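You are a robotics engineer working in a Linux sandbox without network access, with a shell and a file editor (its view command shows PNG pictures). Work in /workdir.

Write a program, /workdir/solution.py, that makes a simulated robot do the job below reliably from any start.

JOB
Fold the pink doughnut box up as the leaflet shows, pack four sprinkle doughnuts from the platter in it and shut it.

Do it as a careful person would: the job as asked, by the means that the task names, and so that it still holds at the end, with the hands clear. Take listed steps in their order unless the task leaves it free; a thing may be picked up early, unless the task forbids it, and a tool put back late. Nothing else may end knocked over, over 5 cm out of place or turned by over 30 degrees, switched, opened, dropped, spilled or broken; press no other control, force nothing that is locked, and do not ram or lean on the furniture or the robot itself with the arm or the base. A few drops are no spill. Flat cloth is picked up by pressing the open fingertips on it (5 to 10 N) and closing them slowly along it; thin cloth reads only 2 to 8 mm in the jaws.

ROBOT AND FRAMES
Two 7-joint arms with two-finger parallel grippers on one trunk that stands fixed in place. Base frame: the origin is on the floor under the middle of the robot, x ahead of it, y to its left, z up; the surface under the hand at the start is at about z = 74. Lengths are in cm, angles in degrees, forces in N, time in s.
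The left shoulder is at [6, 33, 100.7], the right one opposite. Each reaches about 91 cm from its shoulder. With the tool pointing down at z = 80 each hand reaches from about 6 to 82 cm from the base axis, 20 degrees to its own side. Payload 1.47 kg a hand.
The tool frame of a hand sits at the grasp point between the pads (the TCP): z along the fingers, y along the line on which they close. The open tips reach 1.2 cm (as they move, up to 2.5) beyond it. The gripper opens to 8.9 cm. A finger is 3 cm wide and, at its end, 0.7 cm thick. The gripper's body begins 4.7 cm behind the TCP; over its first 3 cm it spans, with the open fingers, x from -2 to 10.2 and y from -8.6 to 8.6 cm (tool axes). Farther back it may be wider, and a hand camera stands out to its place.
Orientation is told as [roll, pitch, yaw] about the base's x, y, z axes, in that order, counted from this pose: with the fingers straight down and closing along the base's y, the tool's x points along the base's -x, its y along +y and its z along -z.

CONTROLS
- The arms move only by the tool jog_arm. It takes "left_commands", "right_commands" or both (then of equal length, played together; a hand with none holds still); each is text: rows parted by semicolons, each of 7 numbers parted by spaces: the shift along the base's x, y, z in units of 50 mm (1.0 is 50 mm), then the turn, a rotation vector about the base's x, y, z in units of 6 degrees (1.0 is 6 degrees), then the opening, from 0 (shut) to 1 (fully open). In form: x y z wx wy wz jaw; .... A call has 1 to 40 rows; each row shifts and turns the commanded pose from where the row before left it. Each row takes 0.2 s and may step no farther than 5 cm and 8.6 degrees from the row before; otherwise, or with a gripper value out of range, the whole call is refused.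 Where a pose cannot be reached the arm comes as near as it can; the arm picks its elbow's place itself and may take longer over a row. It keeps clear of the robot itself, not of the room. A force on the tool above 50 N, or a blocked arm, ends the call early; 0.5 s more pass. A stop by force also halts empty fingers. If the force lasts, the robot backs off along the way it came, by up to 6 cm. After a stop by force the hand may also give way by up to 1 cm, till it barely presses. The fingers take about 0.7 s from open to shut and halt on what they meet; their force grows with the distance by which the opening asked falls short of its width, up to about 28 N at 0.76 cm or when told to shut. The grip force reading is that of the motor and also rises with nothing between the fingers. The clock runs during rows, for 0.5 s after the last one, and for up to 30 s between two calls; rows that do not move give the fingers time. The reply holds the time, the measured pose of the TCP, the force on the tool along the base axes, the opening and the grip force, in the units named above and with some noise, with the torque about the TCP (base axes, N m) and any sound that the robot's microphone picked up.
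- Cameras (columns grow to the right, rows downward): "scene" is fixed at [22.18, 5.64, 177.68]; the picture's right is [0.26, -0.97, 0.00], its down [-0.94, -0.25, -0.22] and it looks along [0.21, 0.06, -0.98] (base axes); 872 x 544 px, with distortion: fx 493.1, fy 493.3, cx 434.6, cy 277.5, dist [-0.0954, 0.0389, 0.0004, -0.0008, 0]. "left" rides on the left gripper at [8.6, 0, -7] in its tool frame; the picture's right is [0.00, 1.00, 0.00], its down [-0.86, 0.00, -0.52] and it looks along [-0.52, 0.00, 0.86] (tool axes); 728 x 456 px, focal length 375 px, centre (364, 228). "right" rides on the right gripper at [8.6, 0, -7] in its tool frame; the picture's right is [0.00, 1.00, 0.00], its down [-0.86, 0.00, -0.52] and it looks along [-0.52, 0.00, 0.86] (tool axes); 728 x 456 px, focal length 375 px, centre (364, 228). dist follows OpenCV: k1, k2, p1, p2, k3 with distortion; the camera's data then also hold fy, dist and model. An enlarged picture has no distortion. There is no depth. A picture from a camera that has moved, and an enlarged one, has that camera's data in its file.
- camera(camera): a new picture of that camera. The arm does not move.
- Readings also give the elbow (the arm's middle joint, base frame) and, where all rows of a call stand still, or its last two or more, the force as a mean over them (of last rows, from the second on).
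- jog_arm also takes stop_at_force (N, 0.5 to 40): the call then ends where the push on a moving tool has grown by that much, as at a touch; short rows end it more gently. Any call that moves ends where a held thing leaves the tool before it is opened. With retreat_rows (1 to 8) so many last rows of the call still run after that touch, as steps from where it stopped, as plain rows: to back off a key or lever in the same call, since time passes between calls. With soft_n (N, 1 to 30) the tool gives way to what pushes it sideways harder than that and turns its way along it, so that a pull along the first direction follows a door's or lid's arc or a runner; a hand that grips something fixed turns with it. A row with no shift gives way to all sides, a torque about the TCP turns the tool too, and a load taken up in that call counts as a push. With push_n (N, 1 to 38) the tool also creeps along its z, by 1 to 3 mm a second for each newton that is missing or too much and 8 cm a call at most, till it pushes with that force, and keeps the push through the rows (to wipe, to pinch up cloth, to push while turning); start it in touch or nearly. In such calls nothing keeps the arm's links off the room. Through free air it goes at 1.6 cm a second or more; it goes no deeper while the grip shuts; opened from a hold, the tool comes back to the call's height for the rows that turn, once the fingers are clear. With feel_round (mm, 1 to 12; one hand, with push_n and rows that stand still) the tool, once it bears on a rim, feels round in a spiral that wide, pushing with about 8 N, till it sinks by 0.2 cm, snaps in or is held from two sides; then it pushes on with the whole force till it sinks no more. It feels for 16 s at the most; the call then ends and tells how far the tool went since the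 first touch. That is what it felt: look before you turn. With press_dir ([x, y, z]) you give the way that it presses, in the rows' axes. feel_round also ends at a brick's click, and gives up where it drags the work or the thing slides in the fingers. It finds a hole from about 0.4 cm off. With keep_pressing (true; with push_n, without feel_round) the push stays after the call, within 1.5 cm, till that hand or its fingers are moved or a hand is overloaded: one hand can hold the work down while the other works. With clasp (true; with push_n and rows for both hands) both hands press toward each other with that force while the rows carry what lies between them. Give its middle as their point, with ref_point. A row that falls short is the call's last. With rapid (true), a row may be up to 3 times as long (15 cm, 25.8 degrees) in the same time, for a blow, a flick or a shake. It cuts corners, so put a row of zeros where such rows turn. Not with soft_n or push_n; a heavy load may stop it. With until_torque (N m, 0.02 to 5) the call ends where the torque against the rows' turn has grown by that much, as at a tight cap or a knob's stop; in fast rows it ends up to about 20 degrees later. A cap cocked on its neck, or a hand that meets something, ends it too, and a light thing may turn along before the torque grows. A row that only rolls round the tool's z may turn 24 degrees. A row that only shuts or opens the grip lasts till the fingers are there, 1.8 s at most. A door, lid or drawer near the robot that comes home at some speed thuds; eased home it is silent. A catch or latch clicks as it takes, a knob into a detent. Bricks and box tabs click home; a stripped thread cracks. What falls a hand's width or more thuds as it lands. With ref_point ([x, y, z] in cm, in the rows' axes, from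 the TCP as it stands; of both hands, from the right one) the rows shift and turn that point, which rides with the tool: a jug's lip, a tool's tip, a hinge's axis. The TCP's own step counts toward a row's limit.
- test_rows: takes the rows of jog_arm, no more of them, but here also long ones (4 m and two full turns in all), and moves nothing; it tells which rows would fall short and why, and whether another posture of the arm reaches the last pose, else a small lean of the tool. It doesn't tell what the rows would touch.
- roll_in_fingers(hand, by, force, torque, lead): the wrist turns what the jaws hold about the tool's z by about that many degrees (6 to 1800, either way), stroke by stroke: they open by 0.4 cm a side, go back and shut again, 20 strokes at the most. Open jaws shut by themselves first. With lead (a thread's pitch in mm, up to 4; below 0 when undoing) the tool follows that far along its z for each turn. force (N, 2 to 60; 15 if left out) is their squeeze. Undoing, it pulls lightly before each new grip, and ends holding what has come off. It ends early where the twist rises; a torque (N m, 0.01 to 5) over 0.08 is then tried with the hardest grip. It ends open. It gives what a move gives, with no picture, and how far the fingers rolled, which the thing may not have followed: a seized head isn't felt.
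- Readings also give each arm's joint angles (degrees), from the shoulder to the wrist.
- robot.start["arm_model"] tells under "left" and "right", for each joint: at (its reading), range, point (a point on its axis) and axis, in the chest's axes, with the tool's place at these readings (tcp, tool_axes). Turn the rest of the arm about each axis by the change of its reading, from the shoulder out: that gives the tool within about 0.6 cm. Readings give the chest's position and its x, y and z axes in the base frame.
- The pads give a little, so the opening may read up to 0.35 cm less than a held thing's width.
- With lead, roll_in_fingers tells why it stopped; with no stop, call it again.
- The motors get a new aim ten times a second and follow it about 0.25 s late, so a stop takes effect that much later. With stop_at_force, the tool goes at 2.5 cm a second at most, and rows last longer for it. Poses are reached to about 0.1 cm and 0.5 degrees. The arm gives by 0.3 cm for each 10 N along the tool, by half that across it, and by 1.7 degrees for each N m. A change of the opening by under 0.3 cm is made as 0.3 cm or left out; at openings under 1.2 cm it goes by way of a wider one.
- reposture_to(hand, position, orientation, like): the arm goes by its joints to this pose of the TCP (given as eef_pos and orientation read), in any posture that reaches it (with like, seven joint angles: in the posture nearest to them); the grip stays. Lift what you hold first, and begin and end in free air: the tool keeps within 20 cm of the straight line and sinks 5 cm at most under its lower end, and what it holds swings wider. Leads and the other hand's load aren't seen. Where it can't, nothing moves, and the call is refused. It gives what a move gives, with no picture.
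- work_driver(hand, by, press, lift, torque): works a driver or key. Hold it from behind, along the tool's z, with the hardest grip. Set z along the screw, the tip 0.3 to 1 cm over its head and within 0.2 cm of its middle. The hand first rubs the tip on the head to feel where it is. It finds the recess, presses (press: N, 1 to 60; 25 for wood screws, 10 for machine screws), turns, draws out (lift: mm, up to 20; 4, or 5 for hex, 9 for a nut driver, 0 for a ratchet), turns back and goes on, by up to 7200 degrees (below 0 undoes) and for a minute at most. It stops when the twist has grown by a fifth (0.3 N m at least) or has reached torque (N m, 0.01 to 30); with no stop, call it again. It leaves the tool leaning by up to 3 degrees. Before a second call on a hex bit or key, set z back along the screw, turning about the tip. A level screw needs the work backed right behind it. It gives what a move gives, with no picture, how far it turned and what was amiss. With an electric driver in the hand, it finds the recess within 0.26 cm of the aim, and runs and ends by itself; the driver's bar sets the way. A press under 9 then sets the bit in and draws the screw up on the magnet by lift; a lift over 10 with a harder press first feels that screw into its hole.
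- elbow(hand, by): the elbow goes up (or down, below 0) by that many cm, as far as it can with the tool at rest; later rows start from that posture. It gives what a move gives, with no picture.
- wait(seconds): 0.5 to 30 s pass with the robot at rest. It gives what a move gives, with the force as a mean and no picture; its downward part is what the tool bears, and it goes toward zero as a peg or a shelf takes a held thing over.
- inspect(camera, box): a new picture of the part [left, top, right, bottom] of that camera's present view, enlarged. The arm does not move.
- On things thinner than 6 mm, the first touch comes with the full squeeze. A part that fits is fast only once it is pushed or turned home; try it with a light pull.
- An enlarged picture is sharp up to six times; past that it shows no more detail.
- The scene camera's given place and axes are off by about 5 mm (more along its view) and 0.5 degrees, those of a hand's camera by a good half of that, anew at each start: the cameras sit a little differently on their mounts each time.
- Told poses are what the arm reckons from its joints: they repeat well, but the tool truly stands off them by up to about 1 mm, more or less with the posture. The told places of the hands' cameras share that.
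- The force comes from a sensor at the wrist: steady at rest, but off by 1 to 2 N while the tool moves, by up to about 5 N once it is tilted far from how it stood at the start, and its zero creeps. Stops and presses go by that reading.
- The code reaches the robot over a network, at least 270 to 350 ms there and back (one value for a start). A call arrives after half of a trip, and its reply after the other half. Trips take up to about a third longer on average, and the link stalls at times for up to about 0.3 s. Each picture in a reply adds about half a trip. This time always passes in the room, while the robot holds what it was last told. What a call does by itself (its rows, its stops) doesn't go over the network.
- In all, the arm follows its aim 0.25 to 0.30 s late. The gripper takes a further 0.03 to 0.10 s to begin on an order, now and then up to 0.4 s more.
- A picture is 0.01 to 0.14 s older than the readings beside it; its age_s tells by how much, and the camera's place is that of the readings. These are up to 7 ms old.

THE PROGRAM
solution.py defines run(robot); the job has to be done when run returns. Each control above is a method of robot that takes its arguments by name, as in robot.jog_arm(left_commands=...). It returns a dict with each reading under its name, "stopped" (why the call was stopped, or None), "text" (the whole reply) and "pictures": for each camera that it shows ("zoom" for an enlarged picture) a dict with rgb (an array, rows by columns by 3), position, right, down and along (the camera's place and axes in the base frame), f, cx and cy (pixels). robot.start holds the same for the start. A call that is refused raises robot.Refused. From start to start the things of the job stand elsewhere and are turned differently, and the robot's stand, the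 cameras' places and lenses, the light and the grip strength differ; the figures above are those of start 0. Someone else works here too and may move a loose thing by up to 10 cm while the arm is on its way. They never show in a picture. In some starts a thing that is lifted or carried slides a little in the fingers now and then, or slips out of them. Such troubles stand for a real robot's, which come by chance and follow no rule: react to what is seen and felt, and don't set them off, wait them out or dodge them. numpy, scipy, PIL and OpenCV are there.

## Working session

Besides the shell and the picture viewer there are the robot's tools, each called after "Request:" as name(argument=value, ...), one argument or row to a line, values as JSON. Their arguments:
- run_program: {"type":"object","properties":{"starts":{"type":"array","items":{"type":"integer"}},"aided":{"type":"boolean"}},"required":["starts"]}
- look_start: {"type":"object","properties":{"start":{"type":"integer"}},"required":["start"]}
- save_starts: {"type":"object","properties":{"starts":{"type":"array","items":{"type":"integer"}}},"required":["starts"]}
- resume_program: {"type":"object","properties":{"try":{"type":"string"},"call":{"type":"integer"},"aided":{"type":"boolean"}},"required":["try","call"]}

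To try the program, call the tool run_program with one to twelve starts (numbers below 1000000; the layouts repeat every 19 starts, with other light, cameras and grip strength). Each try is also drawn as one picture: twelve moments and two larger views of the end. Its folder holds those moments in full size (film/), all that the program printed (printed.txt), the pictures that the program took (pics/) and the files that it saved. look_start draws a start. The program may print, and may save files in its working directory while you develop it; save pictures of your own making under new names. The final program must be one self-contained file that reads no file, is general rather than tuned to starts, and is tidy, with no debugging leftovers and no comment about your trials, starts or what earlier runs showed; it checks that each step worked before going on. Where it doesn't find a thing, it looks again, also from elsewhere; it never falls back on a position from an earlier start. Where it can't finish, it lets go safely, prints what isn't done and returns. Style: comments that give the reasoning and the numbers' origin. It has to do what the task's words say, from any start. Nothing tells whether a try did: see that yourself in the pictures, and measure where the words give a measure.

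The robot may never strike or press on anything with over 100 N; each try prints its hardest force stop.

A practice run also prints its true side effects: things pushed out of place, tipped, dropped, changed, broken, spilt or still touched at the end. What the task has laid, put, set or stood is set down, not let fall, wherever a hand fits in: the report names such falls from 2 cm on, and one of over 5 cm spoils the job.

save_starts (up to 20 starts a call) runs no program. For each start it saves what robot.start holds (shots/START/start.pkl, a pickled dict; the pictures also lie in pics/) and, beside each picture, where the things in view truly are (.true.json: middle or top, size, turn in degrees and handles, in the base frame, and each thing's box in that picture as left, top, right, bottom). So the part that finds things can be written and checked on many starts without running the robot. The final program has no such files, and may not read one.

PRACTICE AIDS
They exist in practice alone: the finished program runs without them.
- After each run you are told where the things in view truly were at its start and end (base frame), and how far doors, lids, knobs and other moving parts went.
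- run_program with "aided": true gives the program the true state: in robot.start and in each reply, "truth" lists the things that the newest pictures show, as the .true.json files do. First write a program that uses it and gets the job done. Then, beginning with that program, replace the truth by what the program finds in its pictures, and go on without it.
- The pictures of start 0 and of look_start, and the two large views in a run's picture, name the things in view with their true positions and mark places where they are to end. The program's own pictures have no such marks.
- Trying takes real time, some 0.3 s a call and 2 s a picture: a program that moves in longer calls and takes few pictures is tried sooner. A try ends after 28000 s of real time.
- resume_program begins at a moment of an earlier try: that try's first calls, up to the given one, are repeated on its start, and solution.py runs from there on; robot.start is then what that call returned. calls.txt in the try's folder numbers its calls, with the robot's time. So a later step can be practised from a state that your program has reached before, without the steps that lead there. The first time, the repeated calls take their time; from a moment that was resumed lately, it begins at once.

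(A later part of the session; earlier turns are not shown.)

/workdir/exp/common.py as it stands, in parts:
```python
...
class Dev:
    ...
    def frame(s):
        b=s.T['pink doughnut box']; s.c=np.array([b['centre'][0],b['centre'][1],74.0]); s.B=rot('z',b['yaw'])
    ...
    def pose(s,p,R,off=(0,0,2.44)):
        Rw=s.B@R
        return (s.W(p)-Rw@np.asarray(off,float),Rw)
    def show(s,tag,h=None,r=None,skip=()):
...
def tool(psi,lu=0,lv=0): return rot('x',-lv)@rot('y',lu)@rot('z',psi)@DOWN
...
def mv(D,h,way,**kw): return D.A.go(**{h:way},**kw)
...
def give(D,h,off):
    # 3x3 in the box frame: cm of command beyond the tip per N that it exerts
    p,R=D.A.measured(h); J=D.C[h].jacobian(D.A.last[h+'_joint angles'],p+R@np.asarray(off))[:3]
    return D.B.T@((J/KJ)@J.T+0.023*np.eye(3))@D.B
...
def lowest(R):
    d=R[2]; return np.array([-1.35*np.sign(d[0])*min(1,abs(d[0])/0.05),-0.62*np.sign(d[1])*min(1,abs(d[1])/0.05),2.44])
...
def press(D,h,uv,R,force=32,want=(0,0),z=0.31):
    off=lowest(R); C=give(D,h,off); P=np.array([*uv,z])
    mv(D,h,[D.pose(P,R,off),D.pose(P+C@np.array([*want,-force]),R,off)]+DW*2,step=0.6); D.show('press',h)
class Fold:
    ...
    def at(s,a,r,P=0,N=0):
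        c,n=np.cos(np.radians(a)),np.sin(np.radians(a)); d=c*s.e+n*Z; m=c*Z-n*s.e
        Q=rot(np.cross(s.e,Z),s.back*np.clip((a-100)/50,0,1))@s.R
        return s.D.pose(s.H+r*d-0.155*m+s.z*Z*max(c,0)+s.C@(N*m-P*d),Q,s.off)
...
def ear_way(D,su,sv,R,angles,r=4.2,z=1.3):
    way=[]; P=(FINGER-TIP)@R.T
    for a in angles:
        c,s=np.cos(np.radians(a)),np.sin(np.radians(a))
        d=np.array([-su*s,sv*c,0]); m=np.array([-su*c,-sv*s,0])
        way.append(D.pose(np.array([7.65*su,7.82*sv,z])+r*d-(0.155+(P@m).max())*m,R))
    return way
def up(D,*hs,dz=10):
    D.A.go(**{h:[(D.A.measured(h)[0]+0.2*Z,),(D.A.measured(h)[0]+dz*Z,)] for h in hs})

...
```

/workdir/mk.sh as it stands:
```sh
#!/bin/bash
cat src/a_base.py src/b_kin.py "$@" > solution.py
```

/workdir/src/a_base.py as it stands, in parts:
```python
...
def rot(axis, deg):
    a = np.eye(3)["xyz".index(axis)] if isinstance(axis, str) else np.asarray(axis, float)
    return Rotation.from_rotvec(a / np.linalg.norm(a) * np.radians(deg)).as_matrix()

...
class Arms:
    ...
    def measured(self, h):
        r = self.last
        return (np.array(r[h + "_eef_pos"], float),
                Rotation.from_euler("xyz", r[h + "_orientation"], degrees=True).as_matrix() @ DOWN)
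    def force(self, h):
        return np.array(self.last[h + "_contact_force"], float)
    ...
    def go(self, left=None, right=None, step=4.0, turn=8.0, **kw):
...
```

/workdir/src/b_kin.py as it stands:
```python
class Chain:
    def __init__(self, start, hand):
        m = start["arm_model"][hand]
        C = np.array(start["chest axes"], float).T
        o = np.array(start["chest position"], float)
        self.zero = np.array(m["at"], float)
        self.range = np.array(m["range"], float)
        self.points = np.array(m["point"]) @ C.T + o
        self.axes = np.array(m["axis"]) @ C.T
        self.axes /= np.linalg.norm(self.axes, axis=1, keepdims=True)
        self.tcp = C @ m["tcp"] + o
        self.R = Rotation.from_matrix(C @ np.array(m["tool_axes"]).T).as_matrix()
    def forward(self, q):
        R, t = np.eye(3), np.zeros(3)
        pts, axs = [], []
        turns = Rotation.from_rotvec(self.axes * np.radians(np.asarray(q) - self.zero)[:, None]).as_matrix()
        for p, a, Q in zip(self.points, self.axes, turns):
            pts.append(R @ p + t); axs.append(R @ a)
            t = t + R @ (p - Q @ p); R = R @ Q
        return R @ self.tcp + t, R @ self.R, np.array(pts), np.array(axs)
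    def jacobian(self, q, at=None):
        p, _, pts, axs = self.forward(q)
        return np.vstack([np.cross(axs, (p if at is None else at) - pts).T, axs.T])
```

```bash
cd /workdir
cat > exp/e25.py <<'EOF'
def lidpt(bw,lid,r):
    H=np.array([0,8.15,0.155]); d=lambda a: np.array([0,np.cos(np.radians(a)),np.sin(np.radians(a))])
    return H+5.1*d(bw)+r*d(bw+lid)-0.155*d(bw+lid+90)
def run(robot):
    D=Dev(robot); A=D.A
    F=Fold(D,'left',(0,28.6),(0,1),4.3,tool(180,0,0)); F.z=0.03; F.C=give(D,'left',F.off); L=F.L; top=130
    A.aim['left']=F.at(27,L,15,5)
    way=[]
    for a in list(np.arange(40,top,10))+[top]:
        k=np.clip((a-30)/40,0,1); way.append(F.at(a,L-0.7*k,15*(1-k),5))
    A.aim['left']=A.measured('left')
    mv(D,'left',way+DW*2); D.show('top','left'); mv(D,'left',[F.at(a,L-0.7) for a in range(top,45,-15)]); D.show('off')
    up(D,'left','right'); D.show('up'); D.frame()
    RG=tool(-180,0,-35); og=lowest(RG)
    mv(D,'right',[D.pose([0,-8.2,14],RG,og),D.pose([0,-8.2,6.3],RG,og)]); press(D,'right',(0,-8.2),RG,18,z=5.4)
    RW=tool(90,0,5)
    for su in (-1,1):
        w=ear_way(D,su,1,RW,[50])[0]
        mv(D,'left',[(w[0]+9*Z,w[1]),w]+ear_way(D,su,1,RW,list(range(65,170,15))+[170])+DW*2+ear_way(D,su,1,RW,range(170,55,-15))); up(D,'left',dz=9)
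    H=np.array([0,8.15,0.155]); T0=rot('x',-20)
    def g(a,w,dz=0):
        Q=rot('x',a); return D.pose(H+Q@([0,20.4,0]+T0@[0,0,1.8+dz]),Q@T0@tool(180))+(w/8.88,)
    mv(D,'left',[g(0,3,8),g(0,3),g(0,0)]+DW*3); D.show('grip','left')
    mv(D,'left',[g(a,0) for a in range(4,61,4)]+DW); D.show('60','left')
    mv(D,'left',[g(a,0) for a in range(56,20,-4)]+[g(22,0),g(22,3),(None,),g(22,3,6)]); D.show('rel')
    off=np.array([-1.5,0,2.44])
    P=lambda bw,lid,r,lean: D.pose(lidpt(bw,lid,r),tool(270,0,lean),off)+(0,)
    mv(D,'left',[D.pose([0,34,16],tool(270,0,35),off)+(0,),D.pose([0,32,2.7],tool(270,0,35),off),P(8,0,13.4,35)]); D.show('under')
    mv(D,'left',[P(*w) for w in ((20,0,13.4,35),(35,0,13.4,35),(50,0,13.4,30),(65,0,13.4,25),(80,0,13.4,20),(90,5,13.4,15),(90,20,13,15),(90,30,12,15),(90,40,10,12),(90,50,7,10))]+DW,step=1.5); D.show('50')
    oi=np.array([0,-0.62,2.44]); RP=tool(-180,0,-25)
    G=lambda v,z,R=RP: D.pose([0,v,z],R,oi)
    def T(lid,t,r=3.7):
        a=np.radians(90+lid+t); p=lidpt(90,lid,15.3)+r*np.array([0,np.cos(a),np.sin(a)])+0.155*np.array([0,np.sin(a),-np.cos(a)])+0.155*np.array([0,-np.sin(np.radians(90+lid)),np.cos(np.radians(90+lid))])
        return G(p[1],p[2])
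    def sh(t): D.show('%s %s %s'%(t,(A.force('left')@D.B).round(1),(A.force('right')@D.B).round(1)))
    mv(D,'right',[G(-7.3,7,RG),G(-12,8.5)]); sh('away')
    mv(D,'left',[P(90,a,7,10) for a in (56,62,67,71)]+DW,step=1); sh(71)
    mv(D,'right',[T(70,t) for t in (55,70,85,95,103)]+DW,step=0.7); sh('push')
    A.go(left=[P(90,77,7,10)]+DW,right=[G(-6.9,6.6)]+DW,step=0.5); sh(77)
    mv(D,'right',[G(-13,7.5)]); sh('away')
    for a in (82,86,89,92,95): mv(D,'left',[P(90,a,7,min(10,max(0,88-a)))]+DW,step=0.6); sh(a)
    up(D,'left',dz=8); D.show('up'); A.last=robot.wait(seconds=10); D.show('wait')
    robot.camera(camera='left')
EOF
./mk.sh exp/common.py exp/e25.py
```

```text
(no output)
```

Request:
resume_program(
  try="040_start3",
  call=183,
  aided=true,
)

```text
start 3: the program ran to its end; ended at 491 s after 27 calls; force stops 2, the hardest at 64 N; side effects: none; picture: runs/046_start3/film.png
truly, at the start (base frame, cm): pink doughnut box middle [44.5, 15.9, 74.1], turned 9.0 degrees; sprinkle doughnut middle [40.2, -16.9, 75.7], turned -81.0 degrees; pink doughnut box inside top [44.5, 16.1, 74.3], turned 9.0 degrees; sprinkle doughnut middle [50.7, -20.0, 75.7], turned -11.0 degrees; sprinkle doughnut middle [43.9, -23.6, 75.7], turned 59.0 degrees; sprinkle doughnut middle [47.1, -13.1, 75.7], turned -151.0 degrees; pink doughnut box front wall middle [46.2, 5.3, 74.1], turned to -0.0 degrees (shut 90.0, open 0.0); pink doughnut box wall top middle [46.7, 2.5, 74.1], turned to -0.0 degrees (shut 90.0, open 0.0); pink doughnut box left side middle [34.5, 14.3, 74.1], turned to -0.0 degrees (shut 90.0, open 0.0); pink doughnut box right side middle [54.6, 17.5, 74.1], turned to -0.0 degrees (shut 90.0, open 0.0); pink doughnut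 box left front ear middle [36.1, 3.7, 74.1], turned to -0.0 degrees (shut 90.0, open 0.0); pink doughnut box right front ear middle [56.3, 6.9, 74.1], turned to -0.0 degrees (shut 90.0, open 0.0); pink doughnut box inner wall middle [47.1, -0.3, 74.1], turned to 0.0 degrees (shut 90.0, open 0.0); platter middle [45.5, -18.4, 74.9], turned -151.0 degrees; pink doughnut box back wall middle [42.9, 26.5, 74.1], turned to -0.0 degrees (shut 90.0, open 0.0); pink doughnut box left back ear middle [32.8, 24.9, 74.1], turned to 0.0 degrees (shut 90.0, open 0.0)
truly, at the end (base frame, cm): pink doughnut box middle [41.0, 7.5, 74.2], turned 22.0 degrees; sprinkle doughnut middle [40.2, -16.9, 75.7], turned -81.0 degrees; pink doughnut box inside top [41.0, 7.7, 74.3], turned 22.0 degrees; sprinkle doughnut middle [47.1, -13.1, 75.7], turned -151.0 degrees; pink doughnut box wall top middle [43.9, 0.2, 79.2], turned to 91.7 degrees (shut 90.0, open 0.0); pink doughnut box front wall middle [44.1, -0.1, 76.7], turned to 89.5 degrees (shut 90.0, open 0.0); pink doughnut box inner wall middle [43.8, 0.6, 76.7], turned to 87.5 degrees (shut 90.0, open 0.0); pink doughnut box right front ear middle [48.3, 2.0, 76.6], turned to 89.6 degrees (shut 90.0, open 0.0); platter middle [45.5, -18.4, 74.9], turned -151.0 degrees; pink doughnut box right side middle [48.1, 10.3, 76.7], turned to 91.2 degrees (shut 90.0, open 0.0); pink doughnut box right back ear middle [42.5, 16.9, 76.6], turned to 81.9 degrees (shut 90.0, open 0.0); pink doughnut box left side middle [34.0, 4.7, 76.7], turned to 90.8 degrees (shut 90.0, open 0.0); pink doughnut box left back ear middle [33.6, 13.5, 76.7], turned to 81.4 degrees (shut 90.0, open 0.0); pink doughnut box back wall middle [37.1, 17.5, 74.2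], turned to 0.0 degrees (shut 90.0, open 0.0); pink doughnut box right lid wing middle [40.1, 30.0, 76.1], turned to 84.6 degrees (shut 90.0, open 0.0); pink doughnut box lid middle [33.3, 27.0, 74.1], turned to -0.0 degrees (shut 90.0, open 0.0)
truly, parts that move: pink doughnut box front wall turns from 90 (shut) to 0 (open) degrees: -0 at the start, -0 to 90.5 on the way, 89.5 at the end; pink doughnut box wall top turns from 90 (shut) to 0 (open) degrees: -0 at the start, -0 to 92.5 on the way, 91.7 at the end; pink doughnut box left side turns from 90 (shut) to 0 (open) degrees: -0 at the start, -0 to 90.9 on the way, 90.8 at the end; pink doughnut box right side turns from 90 (shut) to 0 (open) degrees: -0 at the start, -0 to 91.2 on the way, 91.2 at the end; pink doughnut box left front ear turns from 90 (shut) to 0 (open) degrees: -0 at the start, -0 to 90.4 on the way, 89.6 at the end; pink doughnut box right front ear turns from 90 (shut) to 0 (open) degrees: -0 at the start, -0 to 89.6 on the way, 89.6 at the end; pink doughnut box inner wall turns from 90 (shut) to 0 (open) degrees: 0 at the start, 0 to 87.5 on the way, 87.5 at the end; pink doughnut box back wall turns from 90 (shut) to 0 (open) degrees: -0 at the start, -0.2 to -0 on the way, 0 at the end
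top l tcp[ 0.14 26.47  5.56] F[ 0.8 -4.7  7.5] w0.00 box[0.  0.  0.2] y9 t0 TUCK134 RW92 LW92 RBE77 LBE79 RS90 LS91 IW87 
off box[0.  0.  0.2] y9 t0 TUCK59 
up box[-0.2 -0.3  0.2] y10 t0 TUCK66 WT92 
press r tcp[-1.13 -9.65  4.6 ] F[ 0.1 -0.  -0.4] w0.00 box[0.2 0.9 0.2] y10 t0 FW90 LFE90 
grip l tcp[ 0.45 30.3   4.98] F[-0.   1.5  0.7] w3.20 box[-3.5 -0.   0.2] y21 t0 WT92 IW87 RW68 RS91 stopped in row 15 (left hand): the force on the tool passed its limit at 64 N (the readings are from after the stop); the commanded pose is now the measured one
60 l tcp[-0.04 15.34 21.02] F[-0.1  0.9 -0.1] w0.00 box[-3.5  0.3  0.2] y21 t0 RBE82 LBE82 RW78 
rel box[-3.5  0.3  0.2] y21 t0  
under box[-3.5 -0.1  0.2] y21 t0 FW90 LFE90 
50 box[-3.7  0.3  0.2] y22 t0 FW90 LFE90 
away [ 0.  -0.3  0.4] [ 0.3  0.4 -0.2] box[-3.7  0.3  0.2] y22 t0  
71 [ 0.2 -0.   0.5] [ 0.5  0.2 -0.2] box[-3.7  0.3  0.2] y22 t0  
push [ 0.2 -0.   0.4] [0.4 0.  0. ] box[-3.8  0.8  0.2] y22 t0  
77 [ 0.1 -0.1  0.4] [ 0.4  0.3 -0.6] box[-3.8  0.8  0.2] y22 t0  
away [ 0.2 -0.1  0.5] [ 0.2  0.4 -0.2] box[-3.8  0.8  0.2] y22 t0  
82 [ 0.4 -0.2  0.5] [-0.2  0.2 -0.2] box[-3.8  0.8  0.2] y22 t0  
86 [0.  0.2 0.1] [0.3 0.5 0. ] box[-3.8  0.8  0.2] y22 t0  
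89 [ 0.1 -0.   0.4] [ 0.2  0.7 -0.1] box[-3.8  0.8  0.2] y22 t0  
92 [0.2 0.1 0.2] [ 0.3  0.5 -0.4] box[-3.8  0.8  0.2] y22 t0  
95 [ 0.2 -0.   0.4] [0.5 0.4 0. ] box[-3.8  0.8  0.2] y22 t0  
up box[-3.8  0.8  0.2] y22 t0  
wait box[-3.8  0.8  0.2] y22 t0
```

```bash
cd /workdir && ls && cat src/a_base.py src/b_kin.py
```

```text
dev_util.py
exp
mk.sh
pics
runs
shots
solution.py
src
start0
v
import numpy as np
import cv2
from scipy.spatial.transform import Rotation, Slerp

DOWN = np.diag([-1.0, 1.0, -1.0])
HANDS = ("left", "right")

def rot(axis, deg):
    a = np.eye(3)["xyz".index(axis)] if isinstance(axis, str) else np.asarray(axis, float)
    return Rotation.from_rotvec(a / np.linalg.norm(a) * np.radians(deg)).as_matrix()

def turn_between(Ra, Rb):
    return np.degrees(Rotation.from_matrix(Rb @ Ra.T).as_rotvec())

YAW_FROM = {"left": -35.0, "right": -305.0}

def split_turn(h, R):
    up = -R[:, 2]
    axis = np.cross([0, 0, 1.0], up)
    s = np.linalg.norm(axis)
    swing = axis / s * np.degrees(np.arctan2(s, up[2])) if s > 1e-9 else np.zeros(3)
    Y = Rotation.from_rotvec(swing, degrees=True).as_matrix().T @ R @ DOWN
    yaw = np.degrees(np.arctan2(Y[1, 0], Y[0, 0]))
    return np.array([swing[0], swing[1], (yaw - YAW_FROM[h]) % 360 + YAW_FROM[h]])

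def join_turn(a):
    return Rotation.from_rotvec([a[0], a[1], 0], degrees=True).as_matrix() @ rot("z", a[2]) @ DOWN

class Arms:
    def __init__(self, robot):
        self.robot = robot
        self.last = robot.start
        self.aim = {h: self.measured(h) for h in HANDS}
        self.jaw = {h: min(1.0, robot.start[h + "_gripper_width"] / 8.88) for h in HANDS}
    def measured(self, h):
        r = self.last
        return (np.array(r[h + "_eef_pos"], float),
                Rotation.from_euler("xyz", r[h + "_orientation"], degrees=True).as_matrix() @ DOWN)
    def force(self, h):
        return np.array(self.last[h + "_contact_force"], float)
    def rows(self, h, way, step, turn):
        p, R = self.aim[h]; jaw = self.jaw[h]; out = []
        for w in way:
            q = p if w[0] is None else np.asarray(w[0], float)
            Q = R if len(w) < 2 or w[1] is None else w[1]
            jaw = jaw if len(w) < 3 or w[2] is None else w[2]
            a, b = split_turn(h, R), split_turn(h, Q)
            span = np.hypot(np.linalg.norm(b[:2] - a[:2]), b[2] - a[2]) * 1.0
            n = max(1, int(np.ceil(max(np.linalg.norm(q - p) / step, span / turn) - 1e-6)))
            while True:
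                Rs = [join_turn(a + (b - a) * i / n) for i in range(n + 1)]
                rv = [turn_between(Rs[i], Rs[i + 1]) for i in range(n)]
                if max(np.linalg.norm(v) for v in rv) < 8.5: break
                n += 1
            out += [np.r_[(q - p) / n / 5, v / 6, jaw] for v in rv]
            p, R = q, Q
        return out
    def go(self, left=None, right=None, step=4.0, turn=8.0, **kw):
        ways = {h: w for h, w in zip(HANDS, (left, right)) if w}
        rows = {h: self.rows(h, w, step, turn) for h, w in ways.items()}
        n = max(len(r) for r in rows.values())
        for h, r in rows.items():
            r += [np.r_[np.zeros(6), r[-1][6]]] * (n - len(r))
        for i in range(0, n, 40):
            cmd = {h + "_commands": ";".join(" ".join("%.5f" % v for v in x) for x in r[i:i + 40]) for h, r in rows.items()}
            self.last = self.robot.jog_arm(**cmd, **kw)
            for h, r in rows.items():
                p, R = self.aim[h]
                for x in r[i:i + 40]:
                    p = p + x[:3] * 5
                    R = Rotation.from_rotvec(np.radians(x[3:6] * 6)).as_matrix() @ R
                    self.jaw[h] = x[6]
                self.aim[h] = (p, R)
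            if "out of reach" in self.last["text"]:
                raise RuntimeError([l for l in self.last["text"].split("\n") if "out of reach" in l])
            if self.last["stopped"] or 'push_n' in kw or 'soft_n' in kw:
                for h in rows:
                    self.aim[h] = self.measured(h)
            if self.last["stopped"]:
                return self.last["stopped"]
        return None
class Chain:
    def __init__(self, start, hand):
        m = start["arm_model"][hand]
        C = np.array(start["chest axes"], float).T
        o = np.array(start["chest position"], float)
        self.zero = np.array(m["at"], float)
        self.range = np.array(m["range"], float)
        self.points = np.array(m["point"]) @ C.T + o
        self.axes = np.array(m["axis"]) @ C.T
        self.axes /= np.linalg.norm(self.axes, axis=1, keepdims=True)
        self.tcp = C @ m["tcp"] + o
        self.R = Rotation.from_matrix(C @ np.array(m["tool_axes"]).T).as_matrix()
    def forward(self, q):
        R, t = np.eye(3), np.zeros(3)
        pts, axs = [], []
        turns = Rotation.from_rotvec(self.axes * np.radians(np.asarray(q) - self.zero)[:, None]).as_matrix()
        for p, a, Q in zip(self.points, self.axes, turns):
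            pts.append(R @ p + t); axs.append(R @ a)
            t = t + R @ (p - Q @ p); R = R @ Q
        return R @ self.tcp + t, R @ self.R, np.array(pts), np.array(axs)
    def jacobian(self, q, at=None):
        p, _, pts, axs = self.forward(q)
        return np.vstack([np.cross(axs, (p if at is None else at) - pts).T, axs.T])
```

```bash
cd /workdir && cat exp/common.py && cat exp/e25.py && ls exp runs | tail -80
```

```text
np.set_printoptions(suppress=True)
def tip_len(w): return 2.44-5.427+np.sqrt(5.5**2-(w/2-0.893)**2)
SHORT={'left side':'LS','right side':'RS','left front ear':'LFE','right front ear':'RFE','left back ear':'LBE','right back ear':'RBE','front wall':'FW','wall top':'WT','inner wall':'IW','back wall':'BW','lid':'LID','left lid wing':'LW','right lid wing':'RW','lid flap':'TUCK'}
class Dev:
    def __init__(s,robot):
        s.robot=robot; s.A=Arms(robot); s.C={h:Chain(arm_start(robot),h) for h in HANDS} ; s.T={}; s.seen={}; s.upd(robot.start); s.frame()
    def upd(s,r):
        s.now={}
        for t in r.get('truth',[]):
            n=t['name'].replace('pink doughnut box ',''); s.T[n]=t; s.now[n]=t
    def frame(s):
        b=s.T['pink doughnut box']; s.c=np.array([b['centre'][0],b['centre'][1],74.0]); s.B=rot('z',b['yaw'])
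    def W(s,p): return s.c+s.B@np.asarray(p,float)
    def pose(s,p,R,off=(0,0,2.44)):
        Rw=s.B@R
        return (s.W(p)-Rw@np.asarray(off,float),Rw)
    def show(s,tag,h=None,r=None,skip=()):
        r=r or s.A.last; s.upd(r)
        out=tag
        if h: out+=' %s tcp%s F%s w%.2f'%(h[0],((r[h+'_eef_pos']-s.c)@s.B).round(2),(s.A.force(h)@s.B).round(1),r[h+'_gripper_width'])
        b=s.now.get('pink doughnut box')
        if b: out+=' box%s y%.0f t%.0f'%(((b['centre']-s.c)@s.B).round(1),b['yaw'],b['tilt'])
        out+=' '+' '.join('%s%.0f'%(SHORT.get(n,n),t['now']) for n,t in s.now.items() if 'now' in t and abs(t['now'])>=0.5 and abs(t['now']-s.seen.get(n,0))>=0.5)
        for n,t in s.now.items():
            if 'now' in t and abs(t['now']-s.seen.get(n,0))>=0.5:
                if abs(t['now'])<0.5: out+=' %s0'%SHORT.get(n,n)
                s.seen[n]=t['now']
        extra=[l for l in r['text'].split('\n') if not any(l.startswith(k) for k in ('clock','stops so','left_','right_','chest','left joints allow','right joints allow'))]
        print(out,' | '.join(extra)[:200])
    def joints(s):
        print(s.A.last['left_joint angles'],s.A.last['right_joint angles'])
def tool(psi,lu=0,lv=0): return rot('x',-lv)@rot('y',lu)@rot('z',psi)@DOWN
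Z=np.array([0,0,1.0]); TIP=np.array([0,0,2.44]); DW=[(None,)]
def mv(D,h,way,**kw): return D.A.go(**{h:way},**kw)
def tipat(D,h,off): p,R=D.A.measured(h); return ((p+R@np.asarray(off)-D.c)@D.B).round(2)

KJ=np.array([900,1200,1000,800,500,800,300])*100.0
def give(D,h,off):
    # 3x3 in the box frame: cm of command beyond the tip per N that it exerts
    p,R=D.A.measured(h); J=D.C[h].jacobian(D.A.last[h+'_joint angles'],p+R@np.asarray(off))[:3]
    return D.B.T@((J/KJ)@J.T+0.023*np.eye(3))@D.B
def corner(R,d):
    # tool offset of the shut tip's lowest corner on the face that looks along d
    y=np.sign(R[:,1]@d)*0.62; x=-1.4*np.sign(R[2,0]) if abs(R[2,0])>0.05 else 0
    return np.array([x,y,2.44])
def lowest(R):
    d=R[2]; return np.array([-1.35*np.sign(d[0])*min(1,abs(d[0])/0.05),-0.62*np.sign(d[1])*min(1,abs(d[1])/0.05),2.44])
def hover(D,h,uv,R,z=1.2,high=9):
    off=lowest(R); mv(D,h,[D.pose([*uv,high],R,off)+(0,),D.pose([*uv,z],R,off)])
def press(D,h,uv,R,force=32,want=(0,0),z=0.31):
    off=lowest(R); C=give(D,h,off); P=np.array([*uv,z])
    mv(D,h,[D.pose(P,R,off),D.pose(P+C@np.array([*want,-force]),R,off)]+DW*2,step=0.6); D.show('press',h)
class Fold:
    def __init__(s,D,h,H,e,L,R,back=-15):
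        s.D,s.h,s.L,s.R,s.back=D,h,L,R,back; s.H=np.array([*H,0.155]); s.e=np.array([*e,0.0]); s.off=corner(R,-s.e)
    def touch(s,gap=0.8):
        D,h=s.D,s.h; S=s.H+s.e*(s.L+gap); S[2]=0
        mv(D,h,[D.pose(S+9*Z,s.R,s.off)+(0,),D.pose(S+0.6*Z,s.R,s.off)])
        mv(D,h,[D.pose(S-0.5*Z,s.R,s.off)],step=0.2,stop_at_force=2)
        s.z=(D.A.aim[h][0]+D.A.aim[h][1]@s.off)[2]-74; s.C=give(D,h,s.off)
    def at(s,a,r,P=0,N=0):
        c,n=np.cos(np.radians(a)),np.sin(np.radians(a)); d=c*s.e+n*Z; m=c*Z-n*s.e
        Q=rot(np.cross(s.e,Z),s.back*np.clip((a-100)/50,0,1))@s.R
        return s.D.pose(s.H+r*d-0.155*m+s.z*Z*max(c,0)+s.C@(N*m-P*d),Q,s.off)
    def lift(s,top,P=15,M=24,slide=0.7):
        L=s.L; way=[s.at(0,L),s.at(0,L,P)]+DW*2
        for a in list(np.arange(10,top,10))+[top]:
            k=np.clip((a-40)/40,0,1); way.append(s.at(a,L-slide*k,P*(1-k),M/L*min(1,a/20)))
        return way
    def load(s,P):
        D,h=s.D,s.h
        mv(D,h,[s.at(0,s.L+0.5),s.at(0,s.L,P*0.6)]+DW*3)
        for i in range(3):
            f=D.A.force(h)@D.B; t=tipat(D,h,s.off)
            print('load',f.round(1),t, 'edge %.2f'%((t-s.H)@s.e))
            if f@s.e>2.5: s.H=s.H+s.e*((t-s.H)@s.e-s.L); return True
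            s.H=s.H-0.3*s.e; mv(D,h,[s.at(0,s.L,P*0.6)]+DW*3)
    def angle(s):
        t=tipat(s.D,s.h,s.off)-s.H; x,z=t@s.e,t[2]; r=np.hypot(x,z)
        return '%.1f r%.2f'%(np.degrees(np.arctan2(z,x)+np.arcsin(0.155/r)),r)

def arm_start(robot):
    if 'arm_model' in robot.start: return robot.start
    import pickle; return pickle.load(open('/workdir/shots/3/start.pkl','rb'))
# finger points (tool frame): pads and backing bars
FINGER=np.array([[x*a,y*b,z] for a in(-1,1) for b in(-1,1) for x,y,z in ((1.5,.62,2.2),(1.5,.62,-1.0),(.8,1.27,1.5),(.8,1.27,-1.0))])
def ear_way(D,su,sv,R,angles,r=4.2,z=1.3):
    way=[]; P=(FINGER-TIP)@R.T
    for a in angles:
        c,s=np.cos(np.radians(a)),np.sin(np.radians(a))
        d=np.array([-su*s,sv*c,0]); m=np.array([-su*c,-sv*s,0])
        way.append(D.pose(np.array([7.65*su,7.82*sv,z])+r*d-(0.155+(P@m).max())*m,R))
    return way
def up(D,*hs,dz=10):
    D.A.go(**{h:[(D.A.measured(h)[0]+0.2*Z,),(D.A.measured(h)[0]+dz*Z,)] for h in hs})

def raise_flap(D,F,top,P=15,M=22,n=3):
    h=F.h; L=F.L; A=D.A
    for i in range(n):
        F.load(P)
        mv(D,h,[F.at(0,L,P*.8)]+[F.at(np.degrees(z/L),L,P*.8,min(M/L,1.2*np.degrees(z/L)/L)) for z in (.15,.3,.5,.8,1.1)]+DW)
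        D.show('pre '+F.angle(),h)
        a=np.degrees(1.1/L)
        mv(D,h,[F.at(a,L+0.7),F.at(0,L+0.7),F.at(0,L),F.at(0,L,P)]+DW*2)
        mv(D,h,[F.at(np.degrees(z),L,P,min(M/L,1.2*np.degrees(z)/L)) for z in np.r_[.15/L,np.arange(.35/L,0.5,.3/L)]]+DW*2)
        D.show('lift '+F.angle(),h)
        if (A.force(h)@D.B)@F.e>3: break
        mv(D,h,[F.at(28,L+1.5),F.at(0,L+0.8)])
    way=[]
    for a in list(np.arange(40,top,10))+[top]:
        k=np.clip((a-30)/40,0,1); way.append(F.at(a,L-0.7*k,P*(1-k),M/L))
    mv(D,h,way+DW*2); D.show('top '+F.angle(),h)
    mv(D,h,[F.at(a,L-0.7) for a in range(int(top),60,-15)]); D.show('off')
def lidpt(bw,lid,r):
    H=np.array([0,8.15,0.155]); d=lambda a: np.array([0,np.cos(np.radians(a)),np.sin(np.radians(a))])
    return H+5.1*d(bw)+r*d(bw+lid)-0.155*d(bw+lid+90)
def run(robot):
    D=Dev(robot); A=D.A
    F=Fold(D,'left',(0,28.6),(0,1),4.3,tool(180,0,0)); F.z=0.03; F.C=give(D,'left',F.off); L=F.L; top=130
    A.aim['left']=F.at(27,L,15,5)
    way=[]
    for a in list(np.arange(40,top,10))+[top]:
        k=np.clip((a-30)/40,0,1); way.append(F.at(a,L-0.7*k,15*(1-k),5))
    A.aim['left']=A.measured('left')
    mv(D,'left',way+DW*2); D.show('top','left'); mv(D,'left',[F.at(a,L-0.7) for a in range(top,45,-15)]); D.show('off')
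    up(D,'left','right'); D.show('up'); D.frame()
    RG=tool(-180,0,-35); og=lowest(RG)
    mv(D,'right',[D.pose([0,-8.2,14],RG,og),D.pose([0,-8.2,6.3],RG,og)]); press(D,'right',(0,-8.2),RG,18,z=5.4)
    RW=tool(90,0,5)
    for su in (-1,1):
        w=ear_way(D,su,1,RW,[50])[0]
        mv(D,'left',[(w[0]+9*Z,w[1]),w]+ear_way(D,su,1,RW,list(range(65,170,15))+[170])+DW*2+ear_way(D,su,1,RW,range(170,55,-15))); up(D,'left',dz=9)
    H=np.array([0,8.15,0.155]); T0=rot('x',-20)
    def g(a,w,dz=0):
        Q=rot('x',a); return D.pose(H+Q@([0,20.4,0]+T0@[0,0,1.8+dz]),Q@T0@tool(180))+(w/8.88,)
    mv(D,'left',[g(0,3,8),g(0,3),g(0,0)]+DW*3); D.show('grip','left')
    mv(D,'left',[g(a,0) for a in range(4,61,4)]+DW); D.show('60','left')
    mv(D,'left',[g(a,0) for a in range(56,20,-4)]+[g(22,0),g(22,3),(None,),g(22,3,6)]); D.show('rel')
    off=np.array([-1.5,0,2.44])
    P=lambda bw,lid,r,lean: D.pose(lidpt(bw,lid,r),tool(270,0,lean),off)+(0,)
    mv(D,'left',[D.pose([0,34,16],tool(270,0,35),off)+(0,),D.pose([0,32,2.7],tool(270,0,35),off),P(8,0,13.4,35)]); D.show('under')
    mv(D,'left',[P(*w) for w in ((20,0,13.4,35),(35,0,13.4,35),(50,0,13.4,30),(65,0,13.4,25),(80,0,13.4,20),(90,5,13.4,15),(90,20,13,15),(90,30,12,15),(90,40,10,12),(90,50,7,10))]+DW,step=1.5); D.show('50')
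    oi=np.array([0,-0.62,2.44]); RP=tool(-180,0,-25)
    G=lambda v,z,R=RP: D.pose([0,v,z],R,oi)
    def T(lid,t,r=3.7):
        a=np.radians(90+lid+t); p=lidpt(90,lid,15.3)+r*np.array([0,np.cos(a),np.sin(a)])+0.155*np.array([0,np.sin(a),-np.cos(a)])+0.155*np.array([0,-np.sin(np.radians(90+lid)),np.cos(np.radians(90+lid))])
        return G(p[1],p[2])
    def sh(t): D.show('%s %s %s'%(t,(A.force('left')@D.B).round(1),(A.force('right')@D.B).round(1)))
    mv(D,'right',[G(-7.3,7,RG),G(-12,8.5)]); sh('away')
    mv(D,'left',[P(90,a,7,10) for a in (56,62,67,71)]+DW,step=1); sh(71)
    mv(D,'right',[T(70,t) for t in (55,70,85,95,103)]+DW,step=0.7); sh('push')
    A.go(left=[P(90,77,7,10)]+DW,right=[G(-6.9,6.6)]+DW,step=0.5); sh(77)
    mv(D,'right',[G(-13,7.5)]); sh('away')
    for a in (82,86,89,92,95): mv(D,'left',[P(90,a,7,min(10,max(0,88-a)))]+DW,step=0.6); sh(a)
    up(D,'left',dz=8); D.show('up'); A.last=robot.wait(seconds=10); D.show('wait')
    robot.camera(camera='left')
exp:
common.py
e1.py
e10.py
e11.py
e12.py
e13.py
e14.py
e15.py
e16.py
e17.py
e18.py
e19.py
e2.py
e20.py
e21.py
e22.py
e23.py
e24.py
e25.py
e3.py
e4.py
e5.py
e6.py
e7.py
e8.py
e9.py

runs:
002_start2
003_start5
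004_start4
005_start4
006_start3
007_start3
008_start3
009_start3
010_start3
011_start3
012_start3
013_start3
014_start3
015_start3
016_start3
017_start3
018_start3
019_start3
020_start3
021_start3
022_start3
023_start3
024_start3
025_start3
026_start3
027_start3
028_start3
029_start3
030_start3
031_start3
032_start3
033_start3
034_start3
035_start3
036_start3
037_start3
038_start3
039_start3
040_start3
041_start3
042_start3
043_start3
044_start3
045_start3
046_start3
```

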